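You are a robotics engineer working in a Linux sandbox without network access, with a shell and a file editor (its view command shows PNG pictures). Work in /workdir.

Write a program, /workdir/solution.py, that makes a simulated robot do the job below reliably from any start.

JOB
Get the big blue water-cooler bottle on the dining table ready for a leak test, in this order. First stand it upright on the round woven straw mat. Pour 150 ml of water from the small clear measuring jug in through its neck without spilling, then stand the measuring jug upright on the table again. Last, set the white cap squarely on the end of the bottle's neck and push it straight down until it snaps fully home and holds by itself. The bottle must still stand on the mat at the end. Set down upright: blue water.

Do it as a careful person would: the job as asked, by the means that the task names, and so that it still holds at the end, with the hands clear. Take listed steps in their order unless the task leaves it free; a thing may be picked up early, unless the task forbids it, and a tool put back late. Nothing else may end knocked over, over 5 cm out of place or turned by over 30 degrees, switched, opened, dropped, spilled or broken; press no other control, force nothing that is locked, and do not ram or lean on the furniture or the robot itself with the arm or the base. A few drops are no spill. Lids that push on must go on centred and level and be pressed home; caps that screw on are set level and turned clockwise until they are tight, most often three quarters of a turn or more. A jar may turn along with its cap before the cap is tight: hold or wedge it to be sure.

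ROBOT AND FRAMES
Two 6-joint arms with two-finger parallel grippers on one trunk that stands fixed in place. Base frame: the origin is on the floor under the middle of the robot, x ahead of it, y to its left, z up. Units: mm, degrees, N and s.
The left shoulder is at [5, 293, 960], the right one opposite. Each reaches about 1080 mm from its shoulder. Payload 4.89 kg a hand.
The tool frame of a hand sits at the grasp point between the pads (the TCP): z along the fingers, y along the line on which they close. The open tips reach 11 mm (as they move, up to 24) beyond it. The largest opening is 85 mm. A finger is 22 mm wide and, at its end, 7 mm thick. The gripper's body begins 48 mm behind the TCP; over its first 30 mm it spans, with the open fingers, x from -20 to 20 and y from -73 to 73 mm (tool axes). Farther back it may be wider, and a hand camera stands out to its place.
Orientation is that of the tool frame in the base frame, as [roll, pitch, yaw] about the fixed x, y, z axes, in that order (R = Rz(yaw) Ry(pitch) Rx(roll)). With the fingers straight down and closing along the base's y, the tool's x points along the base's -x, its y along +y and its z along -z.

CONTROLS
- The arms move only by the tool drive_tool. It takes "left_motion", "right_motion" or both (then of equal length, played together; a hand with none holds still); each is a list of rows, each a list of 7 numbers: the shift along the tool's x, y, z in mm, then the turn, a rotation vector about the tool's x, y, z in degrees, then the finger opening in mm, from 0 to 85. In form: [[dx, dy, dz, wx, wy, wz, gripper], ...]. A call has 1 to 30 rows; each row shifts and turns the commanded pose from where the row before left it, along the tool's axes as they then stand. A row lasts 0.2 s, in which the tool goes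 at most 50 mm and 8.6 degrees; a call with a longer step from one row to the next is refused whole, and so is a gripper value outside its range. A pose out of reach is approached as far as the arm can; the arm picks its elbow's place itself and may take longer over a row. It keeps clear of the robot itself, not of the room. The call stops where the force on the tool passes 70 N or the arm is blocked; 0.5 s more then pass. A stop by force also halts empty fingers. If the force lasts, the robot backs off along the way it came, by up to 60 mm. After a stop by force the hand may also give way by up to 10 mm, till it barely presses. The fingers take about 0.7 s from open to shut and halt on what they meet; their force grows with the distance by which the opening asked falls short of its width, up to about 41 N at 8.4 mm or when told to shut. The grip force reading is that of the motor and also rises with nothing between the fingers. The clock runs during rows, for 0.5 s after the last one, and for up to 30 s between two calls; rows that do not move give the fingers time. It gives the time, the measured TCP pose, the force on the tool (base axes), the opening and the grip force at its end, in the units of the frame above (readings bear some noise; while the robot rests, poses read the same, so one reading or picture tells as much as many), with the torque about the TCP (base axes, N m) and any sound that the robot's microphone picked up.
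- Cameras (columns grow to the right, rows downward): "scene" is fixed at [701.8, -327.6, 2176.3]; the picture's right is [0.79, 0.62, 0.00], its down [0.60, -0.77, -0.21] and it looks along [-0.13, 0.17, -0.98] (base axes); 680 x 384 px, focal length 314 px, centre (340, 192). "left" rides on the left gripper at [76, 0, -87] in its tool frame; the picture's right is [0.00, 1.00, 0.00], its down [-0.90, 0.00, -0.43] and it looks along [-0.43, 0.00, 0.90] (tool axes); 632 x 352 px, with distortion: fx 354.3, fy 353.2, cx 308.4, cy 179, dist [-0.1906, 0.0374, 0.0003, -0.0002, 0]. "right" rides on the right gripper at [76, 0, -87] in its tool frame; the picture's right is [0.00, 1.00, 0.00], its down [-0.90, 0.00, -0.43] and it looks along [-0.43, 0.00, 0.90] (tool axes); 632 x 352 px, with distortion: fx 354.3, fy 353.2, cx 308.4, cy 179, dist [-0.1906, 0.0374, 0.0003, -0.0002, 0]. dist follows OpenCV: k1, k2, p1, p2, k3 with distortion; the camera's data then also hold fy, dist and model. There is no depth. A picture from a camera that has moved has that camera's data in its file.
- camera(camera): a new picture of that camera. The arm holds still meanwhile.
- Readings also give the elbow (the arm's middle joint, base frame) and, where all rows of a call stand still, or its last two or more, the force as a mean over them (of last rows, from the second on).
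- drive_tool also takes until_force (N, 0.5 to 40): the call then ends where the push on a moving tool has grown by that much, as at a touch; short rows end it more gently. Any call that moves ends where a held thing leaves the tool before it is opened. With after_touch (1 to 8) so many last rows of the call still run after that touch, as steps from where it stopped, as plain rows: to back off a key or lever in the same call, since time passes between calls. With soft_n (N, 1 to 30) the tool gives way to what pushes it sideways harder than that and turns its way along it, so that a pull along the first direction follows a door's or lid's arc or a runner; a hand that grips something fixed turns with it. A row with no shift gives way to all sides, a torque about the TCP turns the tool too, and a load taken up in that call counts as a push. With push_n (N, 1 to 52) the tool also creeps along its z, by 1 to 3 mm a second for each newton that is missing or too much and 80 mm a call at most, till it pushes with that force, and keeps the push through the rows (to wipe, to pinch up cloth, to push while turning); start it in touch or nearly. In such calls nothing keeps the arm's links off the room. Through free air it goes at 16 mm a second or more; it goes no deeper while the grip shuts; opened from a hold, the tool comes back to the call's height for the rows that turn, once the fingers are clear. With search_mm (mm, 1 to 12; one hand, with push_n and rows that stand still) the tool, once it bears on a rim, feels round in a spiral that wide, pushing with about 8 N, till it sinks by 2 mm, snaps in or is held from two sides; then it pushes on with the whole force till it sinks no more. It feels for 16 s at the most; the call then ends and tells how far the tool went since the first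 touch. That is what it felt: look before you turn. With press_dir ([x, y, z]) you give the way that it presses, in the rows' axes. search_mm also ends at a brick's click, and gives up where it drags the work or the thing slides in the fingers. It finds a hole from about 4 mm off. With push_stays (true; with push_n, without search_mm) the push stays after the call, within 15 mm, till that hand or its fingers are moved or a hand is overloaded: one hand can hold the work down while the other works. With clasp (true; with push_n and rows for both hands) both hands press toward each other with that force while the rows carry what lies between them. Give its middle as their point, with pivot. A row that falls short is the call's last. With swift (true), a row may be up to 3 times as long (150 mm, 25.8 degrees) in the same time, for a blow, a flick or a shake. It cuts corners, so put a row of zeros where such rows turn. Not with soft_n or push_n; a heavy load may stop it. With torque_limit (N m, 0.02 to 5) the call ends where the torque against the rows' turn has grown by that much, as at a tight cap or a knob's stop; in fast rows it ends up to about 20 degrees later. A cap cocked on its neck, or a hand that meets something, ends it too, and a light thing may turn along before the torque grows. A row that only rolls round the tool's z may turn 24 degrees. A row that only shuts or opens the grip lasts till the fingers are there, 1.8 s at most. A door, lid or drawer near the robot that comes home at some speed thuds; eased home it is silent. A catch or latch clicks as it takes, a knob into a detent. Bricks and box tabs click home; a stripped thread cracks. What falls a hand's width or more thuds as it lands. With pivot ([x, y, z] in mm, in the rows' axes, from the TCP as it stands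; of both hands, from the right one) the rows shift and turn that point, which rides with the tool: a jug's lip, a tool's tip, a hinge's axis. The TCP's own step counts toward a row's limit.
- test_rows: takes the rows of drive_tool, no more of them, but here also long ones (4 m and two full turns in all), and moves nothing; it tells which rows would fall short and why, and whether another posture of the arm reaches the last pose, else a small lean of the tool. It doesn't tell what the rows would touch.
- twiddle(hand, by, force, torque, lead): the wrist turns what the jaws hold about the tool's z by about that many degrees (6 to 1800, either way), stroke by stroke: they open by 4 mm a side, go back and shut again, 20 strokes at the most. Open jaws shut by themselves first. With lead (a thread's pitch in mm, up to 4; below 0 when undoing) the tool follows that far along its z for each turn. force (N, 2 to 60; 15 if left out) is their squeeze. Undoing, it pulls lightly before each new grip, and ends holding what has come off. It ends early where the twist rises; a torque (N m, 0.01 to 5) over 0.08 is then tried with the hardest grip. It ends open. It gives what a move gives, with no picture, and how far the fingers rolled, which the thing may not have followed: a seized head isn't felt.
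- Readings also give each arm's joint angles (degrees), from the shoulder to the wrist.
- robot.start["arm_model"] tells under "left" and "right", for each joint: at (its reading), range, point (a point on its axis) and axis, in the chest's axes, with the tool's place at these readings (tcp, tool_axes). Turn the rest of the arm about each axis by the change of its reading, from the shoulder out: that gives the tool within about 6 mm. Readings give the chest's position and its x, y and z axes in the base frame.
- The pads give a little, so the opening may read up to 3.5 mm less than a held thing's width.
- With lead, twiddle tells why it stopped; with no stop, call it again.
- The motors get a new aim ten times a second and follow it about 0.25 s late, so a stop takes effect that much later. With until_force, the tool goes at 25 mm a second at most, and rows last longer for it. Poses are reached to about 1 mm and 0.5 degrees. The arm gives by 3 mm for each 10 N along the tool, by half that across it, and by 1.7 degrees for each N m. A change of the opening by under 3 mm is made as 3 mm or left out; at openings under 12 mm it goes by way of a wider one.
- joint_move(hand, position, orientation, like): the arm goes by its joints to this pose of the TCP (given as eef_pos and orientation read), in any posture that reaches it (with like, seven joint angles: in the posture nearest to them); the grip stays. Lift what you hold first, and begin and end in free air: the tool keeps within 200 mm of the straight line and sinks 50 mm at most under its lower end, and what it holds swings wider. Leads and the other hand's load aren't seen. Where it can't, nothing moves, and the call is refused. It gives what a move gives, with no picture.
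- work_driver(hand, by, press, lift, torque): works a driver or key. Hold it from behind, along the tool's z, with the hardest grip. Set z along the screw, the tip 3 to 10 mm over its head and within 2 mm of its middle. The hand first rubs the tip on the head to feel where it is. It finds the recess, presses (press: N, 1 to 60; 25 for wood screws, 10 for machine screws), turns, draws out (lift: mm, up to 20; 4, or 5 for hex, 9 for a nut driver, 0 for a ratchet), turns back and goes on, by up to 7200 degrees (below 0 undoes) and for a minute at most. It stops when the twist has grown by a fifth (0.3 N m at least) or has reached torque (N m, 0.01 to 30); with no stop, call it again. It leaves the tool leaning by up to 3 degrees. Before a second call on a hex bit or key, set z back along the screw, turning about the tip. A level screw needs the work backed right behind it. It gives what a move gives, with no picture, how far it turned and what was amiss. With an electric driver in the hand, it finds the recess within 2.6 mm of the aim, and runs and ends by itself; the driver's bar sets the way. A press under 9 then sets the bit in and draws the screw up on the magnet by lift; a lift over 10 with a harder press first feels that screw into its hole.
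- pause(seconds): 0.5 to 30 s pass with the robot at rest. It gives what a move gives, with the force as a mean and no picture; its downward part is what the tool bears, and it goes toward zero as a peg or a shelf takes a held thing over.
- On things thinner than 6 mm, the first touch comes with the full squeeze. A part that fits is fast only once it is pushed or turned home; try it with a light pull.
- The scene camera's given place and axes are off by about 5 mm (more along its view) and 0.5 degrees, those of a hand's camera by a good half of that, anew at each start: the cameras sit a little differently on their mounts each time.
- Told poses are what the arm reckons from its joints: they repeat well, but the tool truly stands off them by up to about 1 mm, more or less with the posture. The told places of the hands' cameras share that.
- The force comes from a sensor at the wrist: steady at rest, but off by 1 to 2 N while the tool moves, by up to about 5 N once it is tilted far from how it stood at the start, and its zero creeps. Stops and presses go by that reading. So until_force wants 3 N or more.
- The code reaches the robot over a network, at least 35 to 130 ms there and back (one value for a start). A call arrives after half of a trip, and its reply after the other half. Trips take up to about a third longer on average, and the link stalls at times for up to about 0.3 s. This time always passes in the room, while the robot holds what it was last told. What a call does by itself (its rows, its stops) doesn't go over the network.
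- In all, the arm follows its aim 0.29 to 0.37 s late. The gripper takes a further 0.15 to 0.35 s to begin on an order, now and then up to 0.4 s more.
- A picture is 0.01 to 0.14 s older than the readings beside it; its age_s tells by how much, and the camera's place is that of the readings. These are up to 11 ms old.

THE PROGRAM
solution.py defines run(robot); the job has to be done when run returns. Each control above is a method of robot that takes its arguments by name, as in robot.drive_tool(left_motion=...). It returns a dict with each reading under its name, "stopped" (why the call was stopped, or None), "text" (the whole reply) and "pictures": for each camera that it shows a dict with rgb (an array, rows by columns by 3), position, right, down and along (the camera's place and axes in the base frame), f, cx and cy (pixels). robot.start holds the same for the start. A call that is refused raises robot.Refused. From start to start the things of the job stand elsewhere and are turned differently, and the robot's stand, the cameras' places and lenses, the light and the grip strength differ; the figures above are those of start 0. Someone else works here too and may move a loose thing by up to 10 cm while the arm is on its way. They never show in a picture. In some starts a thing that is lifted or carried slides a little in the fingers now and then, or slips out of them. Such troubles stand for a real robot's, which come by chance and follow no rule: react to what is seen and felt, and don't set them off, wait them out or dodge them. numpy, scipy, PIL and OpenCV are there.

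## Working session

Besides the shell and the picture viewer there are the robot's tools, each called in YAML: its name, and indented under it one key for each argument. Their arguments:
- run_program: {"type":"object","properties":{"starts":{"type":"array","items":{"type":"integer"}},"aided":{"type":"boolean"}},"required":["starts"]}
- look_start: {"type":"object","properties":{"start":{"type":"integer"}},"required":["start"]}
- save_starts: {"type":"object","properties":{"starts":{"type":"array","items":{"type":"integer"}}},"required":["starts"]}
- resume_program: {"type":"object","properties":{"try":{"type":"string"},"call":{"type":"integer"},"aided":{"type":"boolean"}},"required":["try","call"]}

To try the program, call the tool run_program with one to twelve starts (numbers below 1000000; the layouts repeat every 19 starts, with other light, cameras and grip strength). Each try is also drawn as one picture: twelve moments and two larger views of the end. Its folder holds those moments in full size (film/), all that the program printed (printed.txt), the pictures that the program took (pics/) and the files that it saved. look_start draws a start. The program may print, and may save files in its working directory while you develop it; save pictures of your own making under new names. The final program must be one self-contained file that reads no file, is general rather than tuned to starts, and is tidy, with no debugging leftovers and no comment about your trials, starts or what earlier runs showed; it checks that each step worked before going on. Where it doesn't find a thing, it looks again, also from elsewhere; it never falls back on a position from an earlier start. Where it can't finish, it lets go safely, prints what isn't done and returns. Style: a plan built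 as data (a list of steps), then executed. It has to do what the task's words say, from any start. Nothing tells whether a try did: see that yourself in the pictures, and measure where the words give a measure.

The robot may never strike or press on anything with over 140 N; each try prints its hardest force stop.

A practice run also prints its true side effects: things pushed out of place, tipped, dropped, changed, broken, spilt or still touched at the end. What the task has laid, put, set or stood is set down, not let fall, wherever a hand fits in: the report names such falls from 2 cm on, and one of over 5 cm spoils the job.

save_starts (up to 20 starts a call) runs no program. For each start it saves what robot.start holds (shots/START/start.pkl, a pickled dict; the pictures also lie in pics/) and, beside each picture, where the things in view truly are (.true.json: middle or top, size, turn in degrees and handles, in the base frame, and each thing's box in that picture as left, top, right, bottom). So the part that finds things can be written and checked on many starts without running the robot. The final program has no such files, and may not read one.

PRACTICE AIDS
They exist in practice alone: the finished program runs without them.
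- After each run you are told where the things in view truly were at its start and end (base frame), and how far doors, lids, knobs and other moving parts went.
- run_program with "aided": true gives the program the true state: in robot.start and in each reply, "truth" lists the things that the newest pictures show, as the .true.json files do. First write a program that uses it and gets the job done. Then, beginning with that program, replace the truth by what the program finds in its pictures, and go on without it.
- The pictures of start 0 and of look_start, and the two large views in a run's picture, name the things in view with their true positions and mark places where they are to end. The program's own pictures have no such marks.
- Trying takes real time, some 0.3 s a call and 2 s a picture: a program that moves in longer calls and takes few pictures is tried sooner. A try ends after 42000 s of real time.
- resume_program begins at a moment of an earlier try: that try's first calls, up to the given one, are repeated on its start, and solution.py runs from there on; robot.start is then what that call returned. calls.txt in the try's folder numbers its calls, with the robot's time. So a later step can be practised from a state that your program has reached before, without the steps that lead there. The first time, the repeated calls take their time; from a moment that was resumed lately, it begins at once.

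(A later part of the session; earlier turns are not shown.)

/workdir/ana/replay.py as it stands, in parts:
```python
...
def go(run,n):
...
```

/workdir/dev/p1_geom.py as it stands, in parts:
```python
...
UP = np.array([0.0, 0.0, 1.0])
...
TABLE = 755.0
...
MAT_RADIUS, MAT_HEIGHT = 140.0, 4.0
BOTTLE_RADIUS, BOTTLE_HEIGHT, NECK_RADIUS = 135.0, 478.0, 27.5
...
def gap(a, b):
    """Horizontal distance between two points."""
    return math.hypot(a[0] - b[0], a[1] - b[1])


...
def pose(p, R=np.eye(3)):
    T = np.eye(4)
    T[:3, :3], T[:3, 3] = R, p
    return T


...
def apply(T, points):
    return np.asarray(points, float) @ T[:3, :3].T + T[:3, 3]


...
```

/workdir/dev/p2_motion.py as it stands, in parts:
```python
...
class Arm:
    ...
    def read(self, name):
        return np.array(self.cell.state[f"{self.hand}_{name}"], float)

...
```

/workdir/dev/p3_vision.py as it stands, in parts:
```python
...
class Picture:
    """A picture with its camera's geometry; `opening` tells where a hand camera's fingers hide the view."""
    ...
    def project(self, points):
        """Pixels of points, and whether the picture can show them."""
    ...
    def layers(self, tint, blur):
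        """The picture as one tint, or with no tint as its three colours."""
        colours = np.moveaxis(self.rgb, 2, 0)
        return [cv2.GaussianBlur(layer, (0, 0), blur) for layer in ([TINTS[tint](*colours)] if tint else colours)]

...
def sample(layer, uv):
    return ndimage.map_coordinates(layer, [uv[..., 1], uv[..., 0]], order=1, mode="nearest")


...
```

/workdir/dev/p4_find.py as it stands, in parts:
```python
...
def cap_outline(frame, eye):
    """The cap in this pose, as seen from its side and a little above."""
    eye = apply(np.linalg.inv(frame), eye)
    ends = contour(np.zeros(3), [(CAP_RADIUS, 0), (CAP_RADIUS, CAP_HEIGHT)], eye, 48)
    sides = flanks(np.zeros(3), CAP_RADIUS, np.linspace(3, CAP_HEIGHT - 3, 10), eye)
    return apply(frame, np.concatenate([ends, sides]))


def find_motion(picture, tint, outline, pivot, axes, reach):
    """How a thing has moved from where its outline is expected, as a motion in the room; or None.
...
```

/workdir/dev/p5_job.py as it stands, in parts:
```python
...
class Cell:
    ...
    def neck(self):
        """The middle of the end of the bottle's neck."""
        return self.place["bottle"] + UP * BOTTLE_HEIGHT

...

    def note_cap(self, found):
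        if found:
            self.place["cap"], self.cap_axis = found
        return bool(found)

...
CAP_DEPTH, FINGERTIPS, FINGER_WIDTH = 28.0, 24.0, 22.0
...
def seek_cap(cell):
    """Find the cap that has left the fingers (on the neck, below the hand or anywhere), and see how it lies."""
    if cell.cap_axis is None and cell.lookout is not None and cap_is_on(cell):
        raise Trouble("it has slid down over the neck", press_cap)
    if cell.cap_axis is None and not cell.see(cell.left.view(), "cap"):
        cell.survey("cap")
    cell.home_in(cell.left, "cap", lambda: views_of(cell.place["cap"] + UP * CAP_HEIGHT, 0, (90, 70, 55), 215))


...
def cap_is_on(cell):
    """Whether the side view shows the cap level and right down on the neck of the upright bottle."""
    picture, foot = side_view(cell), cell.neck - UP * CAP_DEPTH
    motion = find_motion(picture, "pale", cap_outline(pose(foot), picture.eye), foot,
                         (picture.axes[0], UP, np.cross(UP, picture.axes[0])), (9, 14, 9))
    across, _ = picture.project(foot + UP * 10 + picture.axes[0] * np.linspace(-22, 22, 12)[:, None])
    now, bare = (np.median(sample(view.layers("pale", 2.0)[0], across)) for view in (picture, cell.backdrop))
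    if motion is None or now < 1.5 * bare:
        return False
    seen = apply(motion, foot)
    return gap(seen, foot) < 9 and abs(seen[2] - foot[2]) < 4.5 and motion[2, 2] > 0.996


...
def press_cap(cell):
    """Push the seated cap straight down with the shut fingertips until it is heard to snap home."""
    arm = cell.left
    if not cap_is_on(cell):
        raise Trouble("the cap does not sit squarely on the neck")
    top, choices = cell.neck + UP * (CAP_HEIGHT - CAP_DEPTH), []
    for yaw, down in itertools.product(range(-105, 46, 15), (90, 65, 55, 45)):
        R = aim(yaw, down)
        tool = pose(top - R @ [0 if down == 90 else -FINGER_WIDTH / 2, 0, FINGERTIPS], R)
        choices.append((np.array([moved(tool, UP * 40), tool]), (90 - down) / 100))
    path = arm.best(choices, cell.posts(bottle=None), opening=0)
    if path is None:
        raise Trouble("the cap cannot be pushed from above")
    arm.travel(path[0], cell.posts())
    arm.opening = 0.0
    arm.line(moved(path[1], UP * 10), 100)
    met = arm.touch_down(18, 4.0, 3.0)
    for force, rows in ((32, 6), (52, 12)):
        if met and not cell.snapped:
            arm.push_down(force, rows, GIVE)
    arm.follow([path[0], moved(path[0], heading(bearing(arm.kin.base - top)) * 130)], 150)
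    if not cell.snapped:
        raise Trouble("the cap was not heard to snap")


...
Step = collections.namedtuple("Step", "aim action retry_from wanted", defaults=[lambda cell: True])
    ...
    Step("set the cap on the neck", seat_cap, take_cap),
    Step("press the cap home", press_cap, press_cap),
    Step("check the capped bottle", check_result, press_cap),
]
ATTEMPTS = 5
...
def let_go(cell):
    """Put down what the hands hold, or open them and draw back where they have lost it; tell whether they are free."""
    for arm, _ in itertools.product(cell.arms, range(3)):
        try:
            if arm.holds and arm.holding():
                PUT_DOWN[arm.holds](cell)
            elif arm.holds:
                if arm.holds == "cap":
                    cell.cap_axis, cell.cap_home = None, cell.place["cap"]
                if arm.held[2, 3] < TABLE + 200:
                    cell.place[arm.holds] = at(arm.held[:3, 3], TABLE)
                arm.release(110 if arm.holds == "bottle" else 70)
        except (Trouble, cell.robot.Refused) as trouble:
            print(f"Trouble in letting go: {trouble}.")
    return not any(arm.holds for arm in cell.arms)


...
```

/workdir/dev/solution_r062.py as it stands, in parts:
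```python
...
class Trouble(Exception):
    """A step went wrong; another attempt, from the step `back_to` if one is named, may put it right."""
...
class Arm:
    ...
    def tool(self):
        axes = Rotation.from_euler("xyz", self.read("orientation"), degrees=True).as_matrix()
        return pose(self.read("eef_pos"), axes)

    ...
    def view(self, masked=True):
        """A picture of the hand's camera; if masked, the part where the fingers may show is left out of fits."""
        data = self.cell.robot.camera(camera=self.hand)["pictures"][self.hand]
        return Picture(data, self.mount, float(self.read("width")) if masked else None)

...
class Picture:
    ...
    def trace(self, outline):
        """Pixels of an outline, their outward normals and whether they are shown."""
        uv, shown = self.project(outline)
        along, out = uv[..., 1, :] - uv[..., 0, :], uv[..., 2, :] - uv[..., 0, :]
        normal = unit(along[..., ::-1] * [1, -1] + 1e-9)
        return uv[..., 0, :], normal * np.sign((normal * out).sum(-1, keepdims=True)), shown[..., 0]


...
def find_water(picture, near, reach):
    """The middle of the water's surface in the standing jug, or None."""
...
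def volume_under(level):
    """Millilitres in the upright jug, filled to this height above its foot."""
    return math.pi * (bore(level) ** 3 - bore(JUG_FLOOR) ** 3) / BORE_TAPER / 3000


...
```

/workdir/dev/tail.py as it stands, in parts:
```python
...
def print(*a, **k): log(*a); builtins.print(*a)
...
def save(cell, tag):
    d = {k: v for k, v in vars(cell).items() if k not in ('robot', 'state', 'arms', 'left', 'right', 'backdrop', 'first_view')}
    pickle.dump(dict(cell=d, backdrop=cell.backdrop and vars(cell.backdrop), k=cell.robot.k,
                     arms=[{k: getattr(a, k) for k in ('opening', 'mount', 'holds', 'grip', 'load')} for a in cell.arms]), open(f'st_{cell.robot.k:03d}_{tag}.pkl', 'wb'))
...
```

```bash
cd /workdir; cat dev/e22.py; echo ------; cat dev/e25.py; echo -----; cat dev/tail.py; cat dev/build.sh; ls shots | tr '\n' ' '; cat runs/062_start1036/pics/092_right.json
```

```text
import os
DRY = True
class Logged:
    def __init__(s, f, g=None): s.f = f; s.g = g or f; s.__name__ = f.__name__
    def __eq__(s, o): return o is s.f or o is s
    def __call__(s, cell):
        g = lambda c: s.g(c); g.__name__ = s.__name__
        step(cell, g); report2(cell, s.f)
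def report2(cell, f):
    if f is true_camera: log('    mount', cell.left.mount * [1, 1, 1, 10, 10, 10])
    if f is gauge_water: log('    volume', round(cell.volume, 1), 'top view', round(volume_under(cell.water[2] - TABLE), 1))
    if f in (seat_cap, check_result):
        t = thing(cell.robot.truth, ' cap'); log('    cap', t and (t['centre'], t['tilt'], t['foot_top_z']), 'neck', cell.neck)
def dry_pour(cell):
    arm = cell.left
    cell.rest = cell.volume
_Cell = Cell
class Cell(_Cell):
    def __init__(s, robot): _Cell.__init__(s, robot); robot.cell = s
_push = Arm.push_down
def push_logged(s, force, *a, **k):
    _push(s, force, *a, **k); show(s, f'push {force}')
Arm.push_down = push_logged
_fm = find_motion
def find_motion(picture, tint, outline, pivot, axes, reach):
    t = time.process_time(); m = _fm(picture, tint, outline, pivot, axes, reach)
    log('      motion', reach, None if m is None else (apply(m, pivot) - pivot, Rotation.from_matrix(m[:3, :3]).as_rotvec(degrees=True)), 'cpu', round(time.process_time() - t, 2)); return m
PLAN = [p._replace(action=Logged(p.action, dry_pour if DRY and p.action is pour else None)) for p in PLAN]
_run = run
def run(robot): _run(Spy(robot))
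import glob
_ffc = find_fallen_cap
def find_fallen_cap(picture, near, reach, posts):
    return told('fallen', _ffc(picture, near, reach, posts))
_flc = follow_lying_cap
def follow_lying_cap(*a): return told('follow', _flc(*a))
def told(tag, r):
    t = thing(SPY[0].truth, ' cap')
    log('     ', tag, SPY[0].n, SPY[0].state['t'], *(r or [None]), 'truth', t and (t['centre'], t['tilt'], t['yaw'])); return r
SPY = []
_put = put_cap
def put_cap(cell):
    _put(cell); log('      put', cell.state['t'], cell.place['cap'], cell.cap_axis)
PUT_DOWN['cap'] = put_cap
def plan_from(cell, index, robot, stop=None):
    actions = [step.action for step in PLAN]; setbacks = collections.Counter()
    while index < (stop or len(PLAN)):
        st = PLAN[index]
        try:
            if st.wanted(cell): st.action(cell)
            index += 1
        except (Trouble, robot.Refused) as trouble:
            print(f"Could not {st.aim}: {trouble}.")
            setbacks[st.aim] += 1
            if not let_go(cell) or setbacks[st.aim] == 2:
                print("Not done"); return
            index = actions.index(getattr(trouble, "back_to", None) or st.retry_from)
    print('done')
def run(robot):
    if 'scene' not in robot.start.get('pictures', {}):
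        robot.start['pictures'] = pickle.load(open(glob.glob('/workdir/runs/%s/v01_scene*' % {209: '037_start136', 167: '037_start135', 160: '028_start116'}[round(robot.start['t'])])[0], 'rb'))['pictures']
    par = open('/workdir/dev/par.txt').read().split()
    names = [s.action.__name__ for s in PLAN]
    if par[0] == 'early':
        cell = begin(robot); SPY.append(cell.robot); arm = cell.left
        arm.jaws(80); arm.shift(UP * 100); cell.scene(); tr = cell.robot.truth
        find_things.__name__
        for k, n in (('bottle', 'gallon'), ('mat', 'mat'), ('jug', 'measuring')):
            t = thing(tr, n)
            if t: cell.place[k] = at(t['centre'], TABLE)
        cell.place['cap'] = cell.cap_home = at([float(par[1]), float(par[2])], TABLE); cell.cap_axis = None
        cell.robot.tag = 'recover'
        for _ in range(3):
            try:
                take_cap(cell); show(arm, 'taken'); put_cap(cell); break
            except Trouble as e:
                print('trouble', e); let_go(cell)
        arm.view(); log('   cap', thing(cell.robot.truth, ' cap'))
    else:
        par[0] = {209: '037_start136', 167: '037_start135', 160: '028_start116'}.get(round(robot.start['t']), par[0])
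        cell = begin(robot, sorted(glob.glob(f'/workdir/runs/{par[0]}/st_*_take_cap.pkl'))[0]); SPY.append(cell.robot)
        let_go(cell)
        plan_from(cell, names.index('take_cap'), robot)
------
import os
DRY = bool(int(open('/workdir/dev/dry.txt').read()))
class Logged:
    def __init__(s, f, g=None): s.f = f; s.g = g or f; s.__name__ = f.__name__
    def __eq__(s, o): return o is s.f or o is s
    def __call__(s, cell):
        g = lambda c: s.g(c); g.__name__ = s.__name__
        step(cell, g); report2(cell, s.f)
def report2(cell, f):
    if f is true_camera: log('    mount', cell.left.mount * [1, 1, 1, 10, 10, 10])
    if f is gauge_water: log('    volume', round(cell.volume, 1), 'top view', round(volume_under(cell.water[2] - TABLE), 1))
    if f in (seat_cap, check_result):
        t = thing(cell.robot.truth, ' cap'); log('    cap', t and (t['centre'], t['tilt'], t['foot_top_z']), 'neck', cell.neck)
def dry_pour(cell):
    arm = cell.left
    cell.rest = cell.volume
_Cell = Cell
class Cell(_Cell):
    def __init__(s, robot): _Cell.__init__(s, robot); robot.cell = s
_push = Arm.push_down
def push_logged(s, force, *a, **k):
    _push(s, force, *a, **k); show(s, f'push {force}')
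Arm.push_down = push_logged
_fm = find_motion
def find_motion(picture, tint, outline, pivot, axes, reach):
    t = time.process_time(); m = _fm(picture, tint, outline, pivot, axes, reach)
    log('      motion', reach, None if m is None else (apply(m, pivot) - pivot, Rotation.from_matrix(m[:3, :3]).as_rotvec(degrees=True)), 'cpu', round(time.process_time() - t, 2)); return m
PLAN = [p._replace(action=Logged(p.action, dry_pour if DRY and p.action is pour else None)) for p in PLAN]
_run = run
def run(robot): _run(Spy(robot)); raise SystemExit('experiment only')
-----


# ================================================================ development only
import pickle, time, builtins
LOG = open('log.txt', 'w', buffering=1)
def log(*a, **k): builtins.print(*a, file=LOG)
def print(*a, **k): log(*a); builtins.print(*a)
np.set_printoptions(precision=1, suppress=True, linewidth=200)
def thing(tr, n):
    l = [t for t in (tr or []) if n in t['name']]
    return l[0] if l else None
class Spy:
    def __init__(s, robot):
        s.r = robot; s.start = robot.start; s.n = 0; s.tag = ''; s.state = dict(robot.start); s.t0 = time.time(); s.truth = None; s.cell = None; s.k = 0
    def __getattr__(s, name):
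        f = getattr(s.r, name)
        if not callable(f) or name == 'Refused': return f
        def g(**k):
            r = f(**k); s.k += 1
            if name == 'camera':
                s.n += 1; s.truth = r.get('truth')
                c = s.cell
                pickle.dump(dict(pictures=r['pictures'], truth=r.get('truth'), state={k: v for k, v in s.state.items() if k not in ('pictures', 'arm_model')},
                                 cell=dict(place=dict(c.place), handle=c.handle, pour_yaw=c.pour_yaw, mount=[a.mount.copy() for a in c.arms], grip=[a.grip for a in c.arms], tool=[a.tool for a in c.arms])),
                            open(f'v{s.n:02d}_{k["camera"]}_{s.tag}.pkl', 'wb'))
            else:
                s.state.update(r)
                extra = [l for l in r['text'].split('\n') if not l.startswith(('t:', 'left_', 'right_', 'chest', 'left joints', 'right joints'))]
                if extra: log('      ', r.get('t'), [e[:260] for e in extra])
            return r
        return g
def show(arm, tag):
    log('   ', tag, 't', arm.cell.state['t'], arm.read('eef_pos'), arm.read('orientation'), 'F', arm.read('ft_force'), 'M', arm.read('moment') * 100, 'w', arm.read('width'), arm.read('grip_force'))
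def step(cell, f):
    spy = cell.robot; spy.tag = f.__name__; g0 = cell.left.grip
    f(cell)
    err = {}
    for k, n in (('bottle', 'gallon'), ('mat', 'mat'), ('cap', ' cap'), ('jug', 'measuring')):
        t = thing(spy.truth, n)
        if t and k in cell.place:
            c = np.array(t['centre'], float) - (21 * heading(t['yaw']) if k == 'jug' else 0)
            if k not in (cell.left.holds, cell.right.holds): err[k] = (cell.place[k] - c)[:2].round(1).tolist()
    save(cell, f.__name__)
    log(f.__name__, 'call', spy.k, 't', cell.state['t'], 'wall', round(time.time() - spy.t0), err, flush=True)
    if g0 is not None and cell.left.grip is not None and g0 is not cell.left.grip:
        d = cell.left.grip @ np.linalg.inv(g0); log('    slip', d[:3, 3], Rotation.from_matrix(d[:3, :3]).as_rotvec(degrees=True))
def save(cell, tag):
    d = {k: v for k, v in vars(cell).items() if k not in ('robot', 'state', 'arms', 'left', 'right', 'backdrop', 'first_view')}
    pickle.dump(dict(cell=d, backdrop=cell.backdrop and vars(cell.backdrop), k=cell.robot.k,
                     arms=[{k: getattr(a, k) for k in ('opening', 'mount', 'holds', 'grip', 'load')} for a in cell.arms]), open(f'st_{cell.robot.k:03d}_{tag}.pkl', 'wb'))
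def begin(robot, path=None):
    spy = Spy(robot); cell = spy.cell = Cell(spy)
    if path:
        d = pickle.load(open(path, 'rb')); vars(cell).update(d['cell']); spy.k = d['k']
        if d['backdrop']: cell.backdrop = Picture.__new__(Picture); vars(cell.backdrop).update(d['backdrop'])
        for a, v in zip(cell.arms, d['arms']): vars(a).update(v)
    return cell
def report(cell, f):
    if f is true_camera: print('    mount', cell.left.mount * [1, 1, 1, 10, 10, 10])
    if f is watch_neck: print('    mount', cell.right.mount * [1, 1, 1, 10, 10, 10])
    if f is gauge_water: print('    volume', round(cell.volume, 1), 'top view', round(volume_under(cell.water[2] - TABLE), 1))
    if f is take_jug: show(cell.left, 'jug'); print('    pre', cell.water is not None and round(volume_under(cell.water[2] - TABLE), 1)); cell.left.view(); print('   ', thing(cell.robot.truth, 'measuring'))
    if f is take_cap: show(cell.left, 'cap')
    if f is bring_jug: show(cell.left, 'ready'); print('    tilt', np.degrees(np.arccos(cell.left.held[2, 2])).round(1), ready_tilt(cell).round(1), thing(cell.robot.truth, 'measuring'))
#!/bin/bash
cd /workdir/dev; cat p1_geom.py p2_motion.py p3_vision.py p4_find.py p5_job.py ${1:+tail.py $1} > ../solution.py
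0 1 10 1000 1001 1002 1003 1004 1005 1006 1007 1008 1009 11 12 13 14 15 16 17 18 2 3 4 5 6 7 8 9 {"position": [377.8, -212.8, 1392.9], "right": [-0.7953, 0.6063, 0.0005], "down": [0.1467, 0.1917, 0.9705], "along": [0.5882, 0.7719, -0.2414], "f": 354.3, "cx": 308.4, "cy": 179.0, "fy": 353.2, "dist": [-0.1906, 0.0374, 0.0003, -0.0002, 0], "model": "radial", "age_s": 0.023}
```

```bash
cd /workdir; ls runs/*/v*_right_press_cap.pkl | wc -l; ls runs/*/v*_right_check_result.pkl | wc -l; ls runs/*/v*_right_take_cap.pkl | wc -l; grep -n "TINTS = " -A10 solution.py; grep -n "def cap_outline" -A14 solution.py; find . -name replay.py
cat > /tmp/capon.py <<'E'
import sys, glob, pickle, json, numpy as np, os
sys.path.insert(0,'/workdir/dev')
src=''.join(open('/workdir/dev/'+f).read() for f in ('p1_geom.py','p2_motion.py','p3_vision.py','p4_find.py','p5_job.py'))
exec(src)
from PIL import Image
def stats(picture, backdrop, neck):
    foot=neck-UP*CAP_DEPTH
    motion = find_motion(picture, "pale", cap_outline(pose(foot), picture.eye), foot,(picture.axes[0], UP, np.cross(UP, picture.axes[0])), (9, 14, 9))
    across,_=picture.project(foot + UP * 10 + picture.axes[0] * np.linspace(-22, 22, 12)[:, None])
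    now,bare=(np.median(sample(v.layers('pale',2.0)[0],across)) for v in (picture,backdrop))
    pts=foot+UP*np.linspace(4,24,5)[:,None,None]+picture.axes[0]*np.linspace(-20,20,11)[:,None]
    uv,_=picture.project(pts)
    a,b=(sample(v.layers('pale',1.5)[0],uv) for v in (picture,backdrop))
    ok=None
    if motion is not None:
        seen=apply(motion,foot); ok=bool(gap(seen, foot) < 9 and abs(seen[2] - foot[2]) < 4.5 and motion[2, 2] > 0.996)
    return ok, round(now/bare,2), 'min/med',round(a.min()/np.median(a),2),'p10/med',round(np.percentile(a,10)/np.median(a),2),'min/bare',round(a.min()/np.median(b),2), 'p10/bare',round(np.percentile(a,10)/np.median(b),2)
def load(f):
    d=pickle.load(open(f,'rb')); return Picture(d['pictures']['right'], d['cell']['mount'][1], 85.), d
if __name__=='__main__':
    from multiprocessing import Pool
    def one(f):
        r=os.path.dirname(f); b=sorted(glob.glob(r+'/v*_right_watch_neck.pkl'))
        if not b: return None
        p,d=load(f); bd,_=load(b[-1])
        return f[14:], stats(p,bd,d['cell']['place']['bottle']+UP*BOTTLE_HEIGHT)
    fs=[f for t in ('press_cap','check_result','take_cap') for f in sorted(glob.glob(f'/workdir/runs/*/v*_right_{t}.pkl'))]
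    with Pool(4) as P: R=[r for r in P.map(one,fs) if r]
    pickle.dump(R,open('/tmp/capon.pkl','wb'))
    good=[r for r in R if r[1][0] and r[1][1]>=1.5]
    print(len(R),len(good))
    for k,n in ((1,'now/bare'),(3,'min/med'),(5,'p10/med'),(7,'min/bare'),(9,'p10/bare')):
        v=np.array([r[1][k] for r in good]); print(n,np.percentile(v,[0,2,10,50,100]).round(2))
    for r in R:
        if r not in good: print(r)
    def pic(n):
        d=json.load(open(f'/workdir/runs/062_start1036/pics/{n}_right.json')); d['rgb']=np.array(Image.open(f'/workdir/runs/062_start1036/pics/{n}_right.png').convert('RGB')); return Picture(d,np.zeros(6),85.)
    for n in ('092','093','099'):
        print(n,stats(pic(n),pic('046'),np.array([546,51,TABLE+MAT_HEIGHT+BOTTLE_HEIGHT])))
E
OMP_NUM_THREADS=1 python3 /tmp/capon.py
```

```text
89
83
15
473:TINTS = {
474-    "blue": lambda r, g, b: np.log((b + 12) / (r + 12)),
475-    "straw": lambda r, g, b: (np.minimum(r, g) - b) / 100,
476-    "pale": lambda r, g, b: b / 100,
477-    "shade": lambda r, g, b: -np.log(b + 12),
478-    "teal": lambda r, g, b: np.log((g + 12) / (r + 12)) * 2,
479-}
480-
481-
482-class Picture:
483-    """A picture with its camera's geometry; `opening` tells where a hand camera's fingers hide the view."""
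852:def cap_outline(frame, eye):
853-    """The cap in this pose, as seen from its side and a little above."""
854-    eye = apply(np.linalg.inv(frame), eye)
855-    ends = contour(np.zeros(3), [(CAP_RADIUS, 0), (CAP_RADIUS, CAP_HEIGHT)], eye, 48)
856-    sides = flanks(np.zeros(3), CAP_RADIUS, np.linspace(3, CAP_HEIGHT - 3, 10), eye)
857-    return apply(frame, np.concatenate([ends, sides]))
858-
859-
860-def find_motion(picture, tint, outline, pivot, axes, reach):
861-    """How a thing has moved from where its outline is expected, as a motion in the room; or None.
862-
863-    It may have slid along the first two of `axes`, and swung about the third at `pivot`, by up to `reach`.
864-    """
865-    def motions(amounts):
866-        T = np.tile(np.eye(4), (len(amounts), 1, 1))
./ana/replay.py
175 168
now/bare [1.98 2.05 2.14 2.39 3.02]
min/med [0.67 0.71 0.73 0.78 0.89]
p10/med [0.7  0.73 0.76 0.8  0.91]
min/bare [1.91 1.96 2.18 2.41 3.03]
p10/bare [1.97 2.09 2.27 2.49 3.08]
('028_start116/v28_right_take_cap.pkl', (None, np.float32(0.55), 'min/med', np.float32(0.94), 'p10/med', np.float32(0.97), 'min/bare', np.float32(0.5), 'p10/bare', np.float32(0.52)))
('028_start116/v35_right_take_cap.pkl', (None, np.float32(0.55), 'min/med', np.float32(0.93), 'p10/med', np.float32(0.95), 'min/bare', np.float32(0.51), 'p10/bare', np.float32(0.52)))
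('028_start116/v42_right_take_cap.pkl', (None, np.float32(0.78), 'min/med', np.float32(0.93), 'p10/med', np.float32(0.96), 'min/bare', np.float32(0.6), 'p10/bare', np.float32(0.61)))
('028_start116/v49_right_take_cap.pkl', (None, np.float32(0.63), 'min/med', np.float32(0.93), 'p10/med', np.float32(0.96), 'min/bare', np.float32(0.51), 'p10/bare', np.float32(0.53)))
('028_start116/v56_right_take_cap.pkl', (None, np.float32(0.53), 'min/med', np.float32(0.95), 'p10/med', np.float32(0.98), 'min/bare', np.float32(0.49), 'p10/bare', np.float32(0.5)))
('061_start1008/v25_right_take_cap.pkl', (False, np.float32(1.06), 'min/med', np.float32(0.66), 'p10/med', np.float32(0.74), 'min/bare', np.float32(0.68), 'p10/bare', np.float32(0.77)))
('061_start1011/v25_right_take_cap.pkl', (None, np.float32(1.0), 'min/med', np.float32(0.51), 'p10/med', np.float32(0.66), 'min/bare', np.float32(0.53), 'p10/bare', np.float32(0.68)))
092 (True, np.float32(2.05), 'min/med', np.float32(0.6), 'p10/med', np.float32(0.69), 'min/bare', np.float32(1.07), 'p10/bare', np.float32(1.23))
093 (True, np.float32(2.16), 'min/med', np.float32(0.61), 'p10/med', np.float32(0.7), 'min/bare', np.float32(1.13), 'p10/bare', np.float32(1.3))
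099 (True, np.float32(1.07), 'min/med', np.float32(0.73), 'p10/med', np.float32(0.78), 'min/bare', np.float32(0.82), 'p10/bare', np.float32(0.87))
```

```bash
cd /workdir/dev; python3 - <<'E'
p='p5_job.py'; s=open(p).read()
def rep(a,b):
    global s
    assert s.count(a)==1,(a,s.count(a)); s=s.replace(a,b)
rep('''    def note_cap(self, found):
''','''    def lose_cap(self):
        self.cap_axis, self.cap_home = None, self.place["cap"]

    def note_cap(self, found):
''')
rep('''    if cell.cap_axis is None and cell.lookout is not None and cap_is_on(cell):
''','''    over_neck = cell.lookout is not None and gap(cell.left.tool[:3, 3], cell.neck) < BOTTLE_RADIUS
    if cell.cap_axis is None and over_neck and cap_is_on(cell):
''')
rep('''    """Whether the side view shows the cap level and right down on the neck of the upright bottle."""
''','''    """Whether the side view shows the cap, white all over, level and right down on the upright bottle's neck."""
''')
rep('''    across, _ = picture.project(foot + UP * 10 + picture.axes[0] * np.linspace(-22, 22, 12)[:, None])
    now, bare = (np.median(sample(view.layers("pale", 2.0)[0], across)) for view in (picture, cell.backdrop))
    if motion is None or now < 1.5 * bare:
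''','''    across = foot + picture.axes[0] * np.linspace(-20, 20, 11)[:, None]
    wall, _ = picture.project(across + UP * np.linspace(4, 24, 5)[:, None, None])
    now, bare = (sample(view.layers("pale", 1.5)[0], wall) for view in (picture, cell.backdrop))
    if motion is None or now.min() < 1.5 * np.median(bare):
''')
rep('''        raise Trouble("the cap does not sit squarely on the neck")
''','''        cell.lose_cap()
        raise Trouble("the cap does not sit squarely on the neck", take_cap)
''')
rep('''    Step("press the cap home", press_cap, press_cap),
    Step("check the capped bottle", check_result, press_cap),
''','''    Step("press the cap home", press_cap, press_cap, lambda cell: not cell.snapped),
    Step("check the capped bottle", check_result, check_result),
''')
rep('''                    cell.cap_axis, cell.cap_home = None, cell.place["cap"]
                if arm.held''','''                    cell.lose_cap()
                if arm.held''')
open(p,'w').write(s)
E
grep -n "BOTTLE_RADIUS *[,=]" p1_geom.py p4_find.py | head -3; grep -n "def gap" -A4 p1_geom.py; cat ../ana/replay.py; cat ../runs/062_start1031/printed.txt; ls ../runs/062_start1031/pics/*.png | xargs -n1 basename | tr '\n' ' '
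```

```text
p1_geom.py:23:BOTTLE_RADIUS, BOTTLE_HEIGHT, NECK_RADIUS = 135.0, 478.0, 27.5
54:def gap(a, b):
55-    """Horizontal distance between two points."""
56-    return math.hypot(a[0] - b[0], a[1] - b[1])
57-
58-
"""Replays a try's saved pictures through the program with ideal arms."""
import sys,pickle,glob,json,os,importlib.util
import numpy as np
from PIL import Image
from scipy.spatial.transform import Rotation
spec=importlib.util.spec_from_file_location('S',os.environ.get('SOL','/workdir/dev/solution_r057.py')); S=importlib.util.module_from_spec(spec); sys.modules['S']=S; spec.loader.exec_module(S)
np.set_printoptions(precision=1,suppress=True,linewidth=200)
def load(f):
    d=json.load(open(f[:-4]+'.json')); d['rgb']=np.array(Image.open(f).convert('RGB')); return d
class Done(Exception): pass
class Replay:
    class Refused(Exception): pass
    def __init__(s,run,n):
        s.start=pickle.load(open(f'/workdir/shots/{n}/start.pkl','rb')); s.st=dict(s.start); s.cell=None
        s.files=[f for f in sorted(glob.glob(f'/workdir/runs/{run}_start{n}/pics/*.png')) if '/000_' not in f]; s.last=None
    def T(s,h): return S.pose(s.st[h+'_eef_pos'],Rotation.from_euler('xyz',s.st[h+'_orientation'],degrees=True).as_matrix())
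    def pause(s,seconds): return dict(s.st)
    def drive_tool(s,left_motion=None,right_motion=None,until_force=None,push_n=None,**k):
        h,rows=('left',left_motion) if left_motion else ('right',right_motion); arm=getattr(s.cell,h); T=s.T(h); s.st['stopped']=None; s.st['text']=''
        for r in rows: T=T@S.pose(r[:3],Rotation.from_rotvec(r[3:6],degrees=True).as_matrix())
        s.st[h+'_eef_pos']=T[:3,3].tolist(); s.st[h+'_orientation']=Rotation.from_matrix(T[:3,:3]).as_euler('xyz',degrees=True).tolist()
        s.st[h+'_width']=np.mean(S.WIDTHS[arm.holds]) if arm.holds else rows[-1][6]; s.st[h+'_grip_force']=30*bool(arm.holds)
        s.st[h+'_ft_force']=[0,0,-7.6 if arm.holds and (T@arm.grip)[2,3]>762 else 0]
        return dict(s.st)
    def camera(s,camera):
        if not s.files or camera not in s.files[0]: raise Done(f'wanted {camera}, next {s.files[:1]}')
        s.last=s.files.pop(0); return dict(pictures={camera:load(s.last)})
def go(run,n):
    R=Replay(run,n); C=S.Cell; fm=S.find_motion; out=[]
    class Cell(C):
        def __init__(s,r): C.__init__(s,r); r.cell=s
    def spy(picture,tint,outline,pivot,axes,reach):
        m=fm(picture,tint,outline,pivot,axes,reach); c=R.cell
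        if c.left.holds=='jug':
            jug=c.left.held; name=os.path.basename(R.last)
            out.append(dict(n=n,name=name,picture=vars(picture),raw=load(R.last)['rgb'],back=c.backdrop.rgb,jug=jug,tool=c.left.tool,volume=c.volume,neck=c.neck))
            print(n,name,'vol',round(c.volume,1),'tilt',np.degrees(np.arccos(jug[2,2])).round(1),None if m is None else ((S.apply(m,pivot)-pivot)@jug[:3,:3],Rotation.from_matrix(m[:3,:3]).as_rotvec(degrees=True)@jug[:3,1].round(1),'lip',(S.apply(m@jug,S.LIP)-S.apply(jug,S.LIP))@jug[:3,:3]),flush=True)
        if c.left.holds=='cap': raise Done('cap')
        return m
    S.Cell=Cell; S.find_motion=spy
    try: S.run(R)
    except Done as e: print('  end:',e)
    finally: S.Cell=C; S.find_motion=fm
    pickle.dump(out,open(f'/workdir/ana/ready_{n}.pkl','wb'))
if __name__=='__main__':
    for n in eval(sys.argv[1]): go('057',n)
Could not check the amount poured: the views of the water do not agree.
Could not check the amount poured: the views of the water do not agree.
About 144 ml have been poured.
The bottle stands on the mat, filled and capped.
000_left.png 000_right.png 000_scene.png 001_scene.png 004_left.png 006_left.png 011_left.png 013_left.png 016_left.png 018_scene.png 022_left.png 040_left.png 043_right.png 048_left.png 051_left.png 056_left.png 060_left.png 062_left.png 065_right.png 067_left.png 070_left.png 072_left.png 079_right.png 081_right.png 095_left.png 097_left.png 099_left.png 102_left.png 104_left.png 106_left.png 108_left.png 115_right.png 116_left.png 123_right.png 130_right.png 
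```

save_starts:
  starts: [1031,1036,1037]

```text
shots/1031: start.pkl, pics/000_scene.true.json, pics/000_right.true.json, pics/000_left.true.json
shots/1036: start.pkl, pics/000_scene.true.json, pics/000_right.true.json, pics/000_left.true.json
shots/1037: start.pkl, pics/000_scene.true.json, pics/000_right.true.json, pics/000_left.true.json
```

```bash
cd /workdir; cat > /tmp/g1031.py <<'E'
import os,sys
os.environ['SOL']='/workdir/dev/solution_r062.py'
sys.path.insert(0,'/workdir/ana')
import replay as Rp, numpy as np, cv2
from PIL import Image
S=Rp.S
_fit=S.fit; ims=[]
def fit(views,guess,spread,*a,**k):
    r=_fit(views,guess,spread,*a,**k)
    if len(views)==2 and views[0][1]=='teal':
        print('gauge',np.round(guess,1),np.round(r[0],1),round(r[1],2),round(S.volume_under(r[0][2]-S.TABLE),1))
        row=[]
        for p,t,f in views:
            im=np.clip(p.rgb,0,255).astype(np.uint8).copy(); uv,_,sh=p.trace(f(r[0])); c=uv.mean(0).astype(int)
            im=cv2.resize(im,None,fx=2,fy=2)
            for u in uv[::3]: cv2.circle(im,(int(u[0]*2),int(u[1]*2)),1,(0,255,0),-1)
            im=np.pad(im,((200,200),(200,200),(0,0))); row.append(im[c[1]*2+40:c[1]*2+360,c[0]*2+40:c[0]*2+360])
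        ims.append(np.vstack(row))
    return r
S.fit=fit
Rp.go('062',1031)
Image.fromarray(np.hstack(ims)).save('/tmp/g1031.png')
E
python3 /tmp/g1031.py; grep -n "def water_outline" -A36 solution.py; grep -n "^def fit" -A34 solution.py
```

```text
gauge [713.2 411.7 802. ] [713.1 411.7 800.4] 0.72 201.6
1031 081_right.png vol 201.6 tilt 54.4 (array([-0.2,  0. ,  4.3]), np.float64(-0.19825736117208306), 'lip', array([-0.4,  0. ,  4.6]))
gauge [710.  417.2 776.7] [709.8 417.9 771. ] 0.54 56.9
Could not check the amount poured: the views of the water do not agree.
gauge [710.3 417.6 776.8] [709.8 418.1 771.1] 0.51 57.4
Could not check the amount poured: the views of the water do not agree.
gauge [710.5 417.5 776.4] [709.7 417.6 771.2] 0.56 58.0
About 144 ml have been poured.
  end: cap
754:def water_outline(middle, count=120):
755-    return ring(middle, bore(middle[..., 2:] - TABLE)[..., 0, None], count)
756-
757-
758-def find_water(picture, near, reach):
759-    """The middle of the water's surface in the standing jug, or None."""
760-    found = []
761-    for level in (14, 34, 54):
762-        places = spots(near, reach, 3.0, TABLE + level)
763-        score = support(picture, water_outline(places, 24), "teal", 0.25, 4.0)
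764-        if score.max() > 0.35:
765-            middle, share = fit([(picture, "teal", water_outline)], places[score.argmax()], 30, (8, 4, 2))
766-            if share > 0.7 and JUG_FLOOR < middle[2] - TABLE < 85:
767-                found.append((share, middle))
768-    return max(found, key=lambda one: one[0])[1] if found else None
769-
770-
771-def handle_outline(foot, yaws):
772-    """Both sides of the handle's upper and lower bar."""
773-    out = heading(np.asarray(yaws, float))[..., None, :]
774-    side = np.cross(UP, out) * np.repeat([[-1.0], [1.0]], 16, 0)
775-    radii = np.tile(np.r_[np.linspace(49, 78, 11), np.linspace(50, 72, 5)], 2)[:, None]
776-    heights = np.tile([BAR_HEIGHT] * 11 + [30.0] * 5, 2)[:, None]
777-    return outline_of(foot + out * radii + side * BAR_RADIUS + UP * heights, out, side)
778-
779-
780-def find_handle(picture, foot):
781-    """The heading of the jug's handle, or None."""
782-    yaws = np.arange(0, 360, 0.5)
783-    score = alignment(picture, handle_outline(foot, yaws), 1.2)
784-    yaw = yaws[score.argmax()]
785-    rival = score[np.abs(wrap(yaws - yaw)) > 14].max()
786-    return yaw if score.max() > max(0.2, 1.4 * rival) else None
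787-
788-
789-def neck_outline(foot, eye):
790-    """The neck's two sides, as seen from near its height."""
602:def fit(views, guess, spread, reaches=(5, 3, 2), blur=0.9):
603-    """Fit parameters to edges. A view is (picture, tint, function from parameters to an outline).
604-
605-    Returns the parameters and the share of the shown outline that lies on an edge.
606-    """
607-    guess = params = np.array(guess, float)
608-    tinted = [picture.layers(tint, blur) for picture, tint, _ in views]
609-    for reach in reaches:
610-        found = [edges(picture, shape(params), layers, reach) for (picture, _, shape), layers in zip(views, tinted)]
611-        uv, normal, weight = map(np.concatenate, zip(*found))
612-
613-        def misses(p):
614-            model = np.concatenate([picture.project(shape(p)[:, 0])[0] for picture, _, shape in views])
615-            return ((model - uv) * normal).sum(1)
616-
617-        params = optimize.least_squares(lambda p: np.append(misses(p) * weight, (p - guess) / spread), params,
618-                                        loss="cauchy", f_scale=max(0.5, reach / 4), xtol=1e-6).x
619-    shown = sum(picture.trace(shape(params))[2].sum() for picture, _, shape in views)
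620-    return params, ((np.abs(misses(params)) < 1.0) & (weight > 0.4)).sum() / max(shown, 0.3 * len(uv))
621-
622-
623-def spots(centre, reach, step, height):
624-    """A level grid of places."""
625-    x, y = np.meshgrid(*[np.arange(c - r, c + r + 1, step) for c, r in zip(centre, np.broadcast_to(reach, 2))])
626-    return np.stack([x.ravel(), y.ravel(), np.full(x.size, height)], 1)
627-
628-
629-# ---------------------------------------------------------------- finding the things
630-
631-def jug_contour(foot, eye, count):
632-    return contour(foot, [(BASE_RADIUS, 0), (RIM_RADIUS, JUG_HEIGHT)], eye, count)
633-
634-
635-# For each thing: its outline from (foot, eye, number of points), its tint, a clear step of that tint,
636-# and the least score that counts as seen.
```

View /tmp/g1031.png

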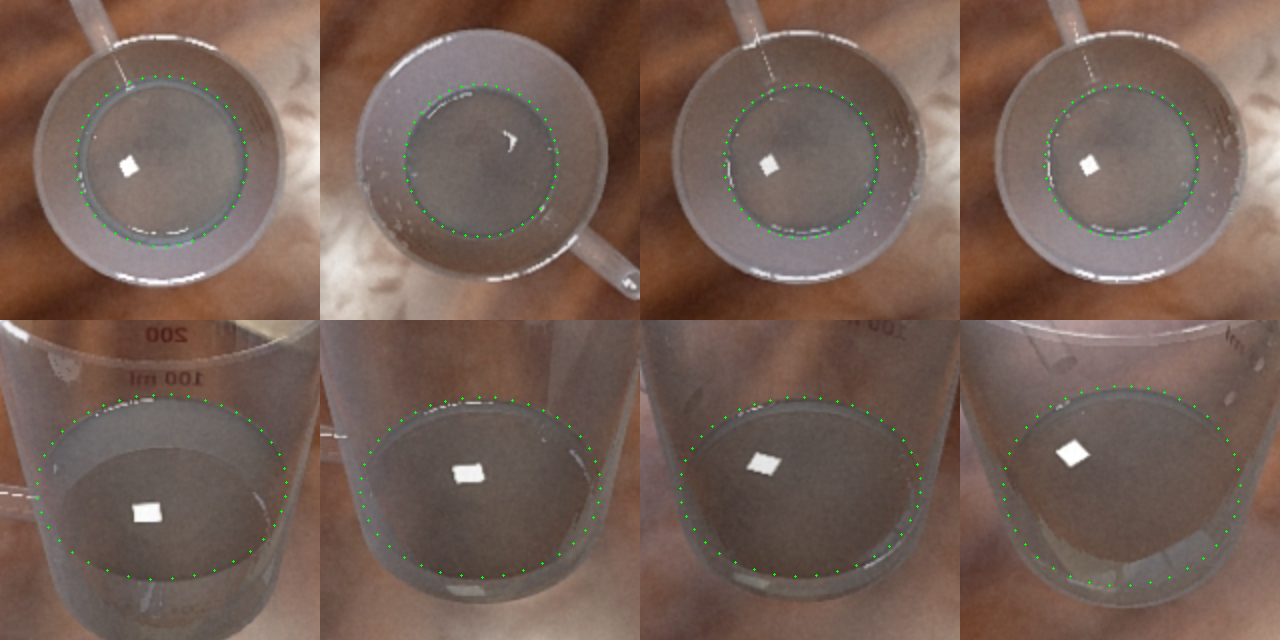

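save_starts:
  starts: [1029,1030,1032,1033,1034,1035,1038]

```text
shots/1029: start.pkl, pics/000_scene.true.json, pics/000_right.true.json, pics/000_left.true.json
shots/1030: start.pkl, pics/000_scene.true.json, pics/000_right.true.json, pics/000_left.true.json
shots/1032: start.pkl, pics/000_scene.true.json, pics/000_right.true.json, pics/000_left.true.json
shots/1033: start.pkl, pics/000_scene.true.json, pics/000_right.true.json, pics/000_left.true.json
shots/1034: start.pkl, pics/000_scene.true.json, pics/000_right.true.json, pics/000_left.true.json
shots/1035: start.pkl, pics/000_scene.true.json, pics/000_right.true.json, pics/000_left.true.json
shots/1038: start.pkl, pics/000_scene.true.json, pics/000_right.true.json, pics/000_left.true.json
```

```bash
cd /workdir; cat > /tmp/gall.py <<'E'
import os,sys
run=sys.argv[1]; n=int(sys.argv[2])
os.environ['SOL']=f'/workdir/dev/solution_r{run}.py'
sys.path.insert(0,'/workdir/ana')
import replay as Rp, numpy as np, io, contextlib
S=Rp.S
_fit=S.fit; out=[]
def fit(views,guess,spread,*a,**k):
    r=_fit(views,guess,spread,*a,**k)
    if len(views)==2 and views[0][1]=='teal':
        sh=[_fit([v],r[0],1e-3,(2,))[1] for v in views]
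        out.append(f'{S.volume_under(r[0][2]-S.TABLE):.0f}ml {r[1]:.2f} ({sh[0]:.2f} {sh[1]:.2f}) dz{r[0][2]-guess[2]:.1f}')
    return r
S.fit=fit
with contextlib.redirect_stdout(io.StringIO()): Rp.go(run,n)
print(n,' | '.join(out))
E
(for n in $(seq 1029 1038); do echo 062 $n; done; for n in $(seq 1000 1009); do echo 057 $n; done) | OMP_NUM_THREADS=1 xargs -P4 -L1 python3 /tmp/gall.py 2>&1 | sort
```

```text
1000 
1001 
1002 
1003 
1004 
1005 
1006 
1007 
1008 
1009 
1029 238ml 0.68 (1.00 0.36) dz-0.2 | 94ml 0.68 (0.94 0.42) dz-3.5
1030 225ml 0.72 (1.00 0.44) dz-0.2 | 71ml 0.62 (0.90 0.39) dz-4.6
1031 202ml 0.72 (1.00 0.44) dz-1.7 | 57ml 0.54 (0.68 0.45) dz-5.7 | 57ml 0.51 (0.60 0.42) dz-5.7 | 58ml 0.56 (0.66 0.47) dz-5.1
1032 189ml 0.75 (1.00 0.50) dz0.1 | 42ml 0.68 (0.98 0.38) dz-2.3
1033 224ml 0.74 (1.00 0.47) dz0.7 | 79ml 0.68 (0.99 0.38) dz-3.1
1034 202ml 0.71 (1.00 0.44) dz0.4 | 52ml 0.63 (0.92 0.34) dz-3.4
1035 232ml 0.72 (1.00 0.45) dz-0.1 | 80ml 0.59 (0.78 0.43) dz-4.6
1036 233ml 0.68 (1.00 0.36) dz-0.4 | 85ml 0.59 (0.76 0.42) dz-4.6
1037 232ml 0.69 (1.00 0.38) dz0.4 | 230ml 0.70 (0.99 0.41) dz-0.1 | 82ml 0.72 (0.99 0.45) dz-2.0
1038 199ml 0.80 (1.00 0.59) dz0.1 | 44ml 0.58 (0.80 0.38) dz-5.2
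```

```bash
cd /workdir; cat > /tmp/gall2.py <<'E'
import sys, glob, pickle, numpy as np, os
src=''.join(open('/workdir/dev/'+f).read() for f in ('p1_geom.py','p2_motion.py','p3_vision.py','p4_find.py','p5_job.py'))
exec(src)
def load(f):
    d=pickle.load(open(f,'rb')); return Picture(d['pictures']['left'], d['cell']['mount'][0], 85.), d
def one(pair):
    (a,da),(b,db)=map(load,pair)
    if a.axes[2][2]>-0.97 or b.axes[2][2]<-0.95: return None
    w0=find_water(a,db['cell']['place']['jug'],30)
    if w0 is None: return None
    w,sh=fit([(p,'teal',water_outline) for p in (a,b)],w0,30,(9,4,2))
    s=lambda w:fit([(b,'teal',water_outline)],w,1e-3,(2,))[1]
    return pair[0][14:],volume_under(w[2]-TABLE),sh,s(w),s(w+UP*4),s(w-UP*4),s(w+UP*8),s(w-UP*8)
if __name__=='__main__':
    from multiprocessing import Pool
    pairs=[]
    for r in sorted(glob.glob('/workdir/runs/0[3-6]*')):
        for t in ('gauge_water','check_amount'):
            fs=sorted(glob.glob(f'{r}/v*_left_{t}.pkl'))
            if len(fs)>=2: pairs.append(fs[-2:])
    with Pool(4) as P: R=[r for r in P.map(one,pairs) if r]
    A=np.array([r[1:] for r in R]); np.set_printoptions(precision=2,suppress=True)
    for name,m in (('low',A[:,0]<130),('high',A[:,0]>=130)):
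        print(name,m.sum())
        for k,n in enumerate(('vol','both','slant','+4','-4','+8','-8')): print('  ',n,np.percentile(A[m,k],[0,5,50,95,100]))
E
OMP_NUM_THREADS=1 timeout 550 python3 /tmp/gall2.py; diff <(cat dev/p1_geom.py dev/p2_motion.py dev/p3_vision.py dev/p4_find.py dev/p5_job.py) dev/solution_r062.py | head -60
```

```text
low 0
982,984d981
<     def lose_cap(self):
<         self.cap_axis, self.cap_home = None, self.place["cap"]
< 
1454,1455c1451
<     over_neck = cell.lookout is not None and gap(cell.left.tool[:3, 3], cell.neck) < BOTTLE_RADIUS
<     if cell.cap_axis is None and over_neck and cap_is_on(cell):
---
>     if cell.cap_axis is None and cell.lookout is not None and cap_is_on(cell):
1561c1557
<     """Whether the side view shows the cap, white all over, level and right down on the upright bottle's neck."""
---
>     """Whether the side view shows the cap level and right down on the neck of the upright bottle."""
1565,1568c1561,1563
<     across = foot + picture.axes[0] * np.linspace(-20, 20, 11)[:, None]
<     wall, _ = picture.project(across + UP * np.linspace(4, 24, 5)[:, None, None])
<     now, bare = (sample(view.layers("pale", 1.5)[0], wall) for view in (picture, cell.backdrop))
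<     if motion is None or now.min() < 1.5 * np.median(bare):
---
>     across, _ = picture.project(foot + UP * 10 + picture.axes[0] * np.linspace(-22, 22, 12)[:, None])
>     now, bare = (np.median(sample(view.layers("pale", 2.0)[0], across)) for view in (picture, cell.backdrop))
>     if motion is None or now < 1.5 * bare:
1601,1602c1596
<         cell.lose_cap()
<         raise Trouble("the cap does not sit squarely on the neck", take_cap)
---
>         raise Trouble("the cap does not sit squarely on the neck")
1648,1649c1642,1643
<     Step("press the cap home", press_cap, press_cap, lambda cell: not cell.snapped),
<     Step("check the capped bottle", check_result, check_result),
---
>     Step("press the cap home", press_cap, press_cap),
>     Step("check the capped bottle", check_result, press_cap),
1663c1657
<                     cell.lose_cap()
---
>                     cell.cap_axis, cell.cap_home = None, cell.place["cap"]Traceback (most recent call last):
  File "/tmp/gall2.py", line 25, in <module>
    for k,n in enumerate(('vol','both','slant','+4','-4','+8','-8')): print('  ',n,np.percentile(A[m,k],[0,5,50,95,100]))
                                                                                   ~~~~~~~~~~~~~^^^^^^^^^^^^^^^^^^^^^^^^
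    return _quantile_unchecked(
        a, q, axis, out, overwrite_input, method, keepdims, weights)
    return _ureduce(a,
                    func=_quantile_ureduce_func,
    ...<5 lines>...
                    overwrite_input=overwrite_input,
                    method=method)
    r = func(a, **kwargs)
    result = _quantile(arr,
                       quantiles=q,
    ...<2 lines>...
                       out=out,
                       weights=wgt)
    slices_having_nans = np.isnan(arr[-1, ...])
                                  ~~~^^^^^^^^^
IndexError: index -1 is out of bounds for axis 0 with size 0
```

```bash
cd /workdir; sed -i "s#0\[3-6\]\*#0[1-6]*#; s/        print(name,m.sum())/        print(name,m.sum())\n        if not m.any(): continue/" /tmp/gall2.py; OMP_NUM_THREADS=1 timeout 400 python3 /tmp/gall2.py
sed -i "s#out.append(f'{S.vol.*#s=lambda dz:_fit([views[1]],r[0]+S.UP*dz,1e-3,(2,))[1]; out.append(f'{S.volume_under(r[0][2]-S.TABLE):.0f}ml {sh[1]:.2f} (off: {s(4):.2f} {s(-4):.2f} {s(8):.2f} {s(-8):.2f})')#" /tmp/gall.py
(for n in $(seq 1029 1038); do echo 062 $n; done) | OMP_NUM_THREADS=1 xargs -P4 -L1 python3 /tmp/gall.py 2>&1 | sort
```

```text
low 5
   vol [30.58 30.81 34.9  58.95 63.31]
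   both [0.58 0.58 0.62 0.7  0.71]
   slant [0.41 0.41 0.42 0.43 0.43]
   +4 [0.06 0.07 0.12 0.19 0.2 ]
   -4 [0.09 0.1  0.16 0.18 0.18]
   +8 [0.12 0.13 0.23 0.25 0.25]
   -8 [0.18 0.19 0.21 0.3  0.31]
high 180
   vol [191.53 193.75 217.67 248.25 251.34]
   both [0.65 0.69 0.72 0.79 0.81]
   slant [0.32 0.38 0.45 0.57 0.62]
   +4 [0.03 0.06 0.12 0.2  0.26]
   -4 [0.07 0.1  0.16 0.22 0.24]
   +8 [0.07 0.12 0.2  0.28 0.38]
   -8 [0.07 0.12 0.18 0.27 0.33]
1029 238ml 0.36 (off: 0.15 0.19 0.23 0.14) | 94ml 0.42 (off: 0.13 0.16 0.17 0.19)
1030 225ml 0.44 (off: 0.14 0.17 0.17 0.12) | 71ml 0.39 (off: 0.13 0.08 0.21 0.15)
1031 202ml 0.44 (off: 0.11 0.12 0.27 0.19) | 57ml 0.45 (off: 0.10 0.12 0.23 0.21) | 57ml 0.42 (off: 0.12 0.21 0.19 0.07) | 58ml 0.47 (off: 0.12 0.26 0.23 0.13)
1032 189ml 0.50 (off: 0.07 0.09 0.17 0.16) | 42ml 0.38 (off: 0.12 0.21 0.17 0.08)
1033 224ml 0.47 (off: 0.14 0.11 0.16 0.16) | 79ml 0.38 (off: 0.07 0.09 0.12 0.15)
1034 202ml 0.44 (off: 0.07 0.13 0.25 0.12) | 52ml 0.34 (off: 0.09 0.12 0.20 0.05)
1035 232ml 0.45 (off: 0.17 0.17 0.17 0.22) | 80ml 0.43 (off: 0.07 0.15 0.13 0.07)
1036 233ml 0.36 (off: 0.11 0.15 0.19 0.17) | 85ml 0.42 (off: 0.12 0.16 0.12 0.30)
1037 232ml 0.38 (off: 0.10 0.15 0.18 0.28) | 230ml 0.41 (off: 0.08 0.14 0.17 0.23) | 82ml 0.45 (off: 0.07 0.13 0.14 0.09)
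1038 199ml 0.59 (off: 0.10 0.17 0.17 0.08) | 44ml 0.38 (off: 0.16 0.09 0.24 0.31)
```

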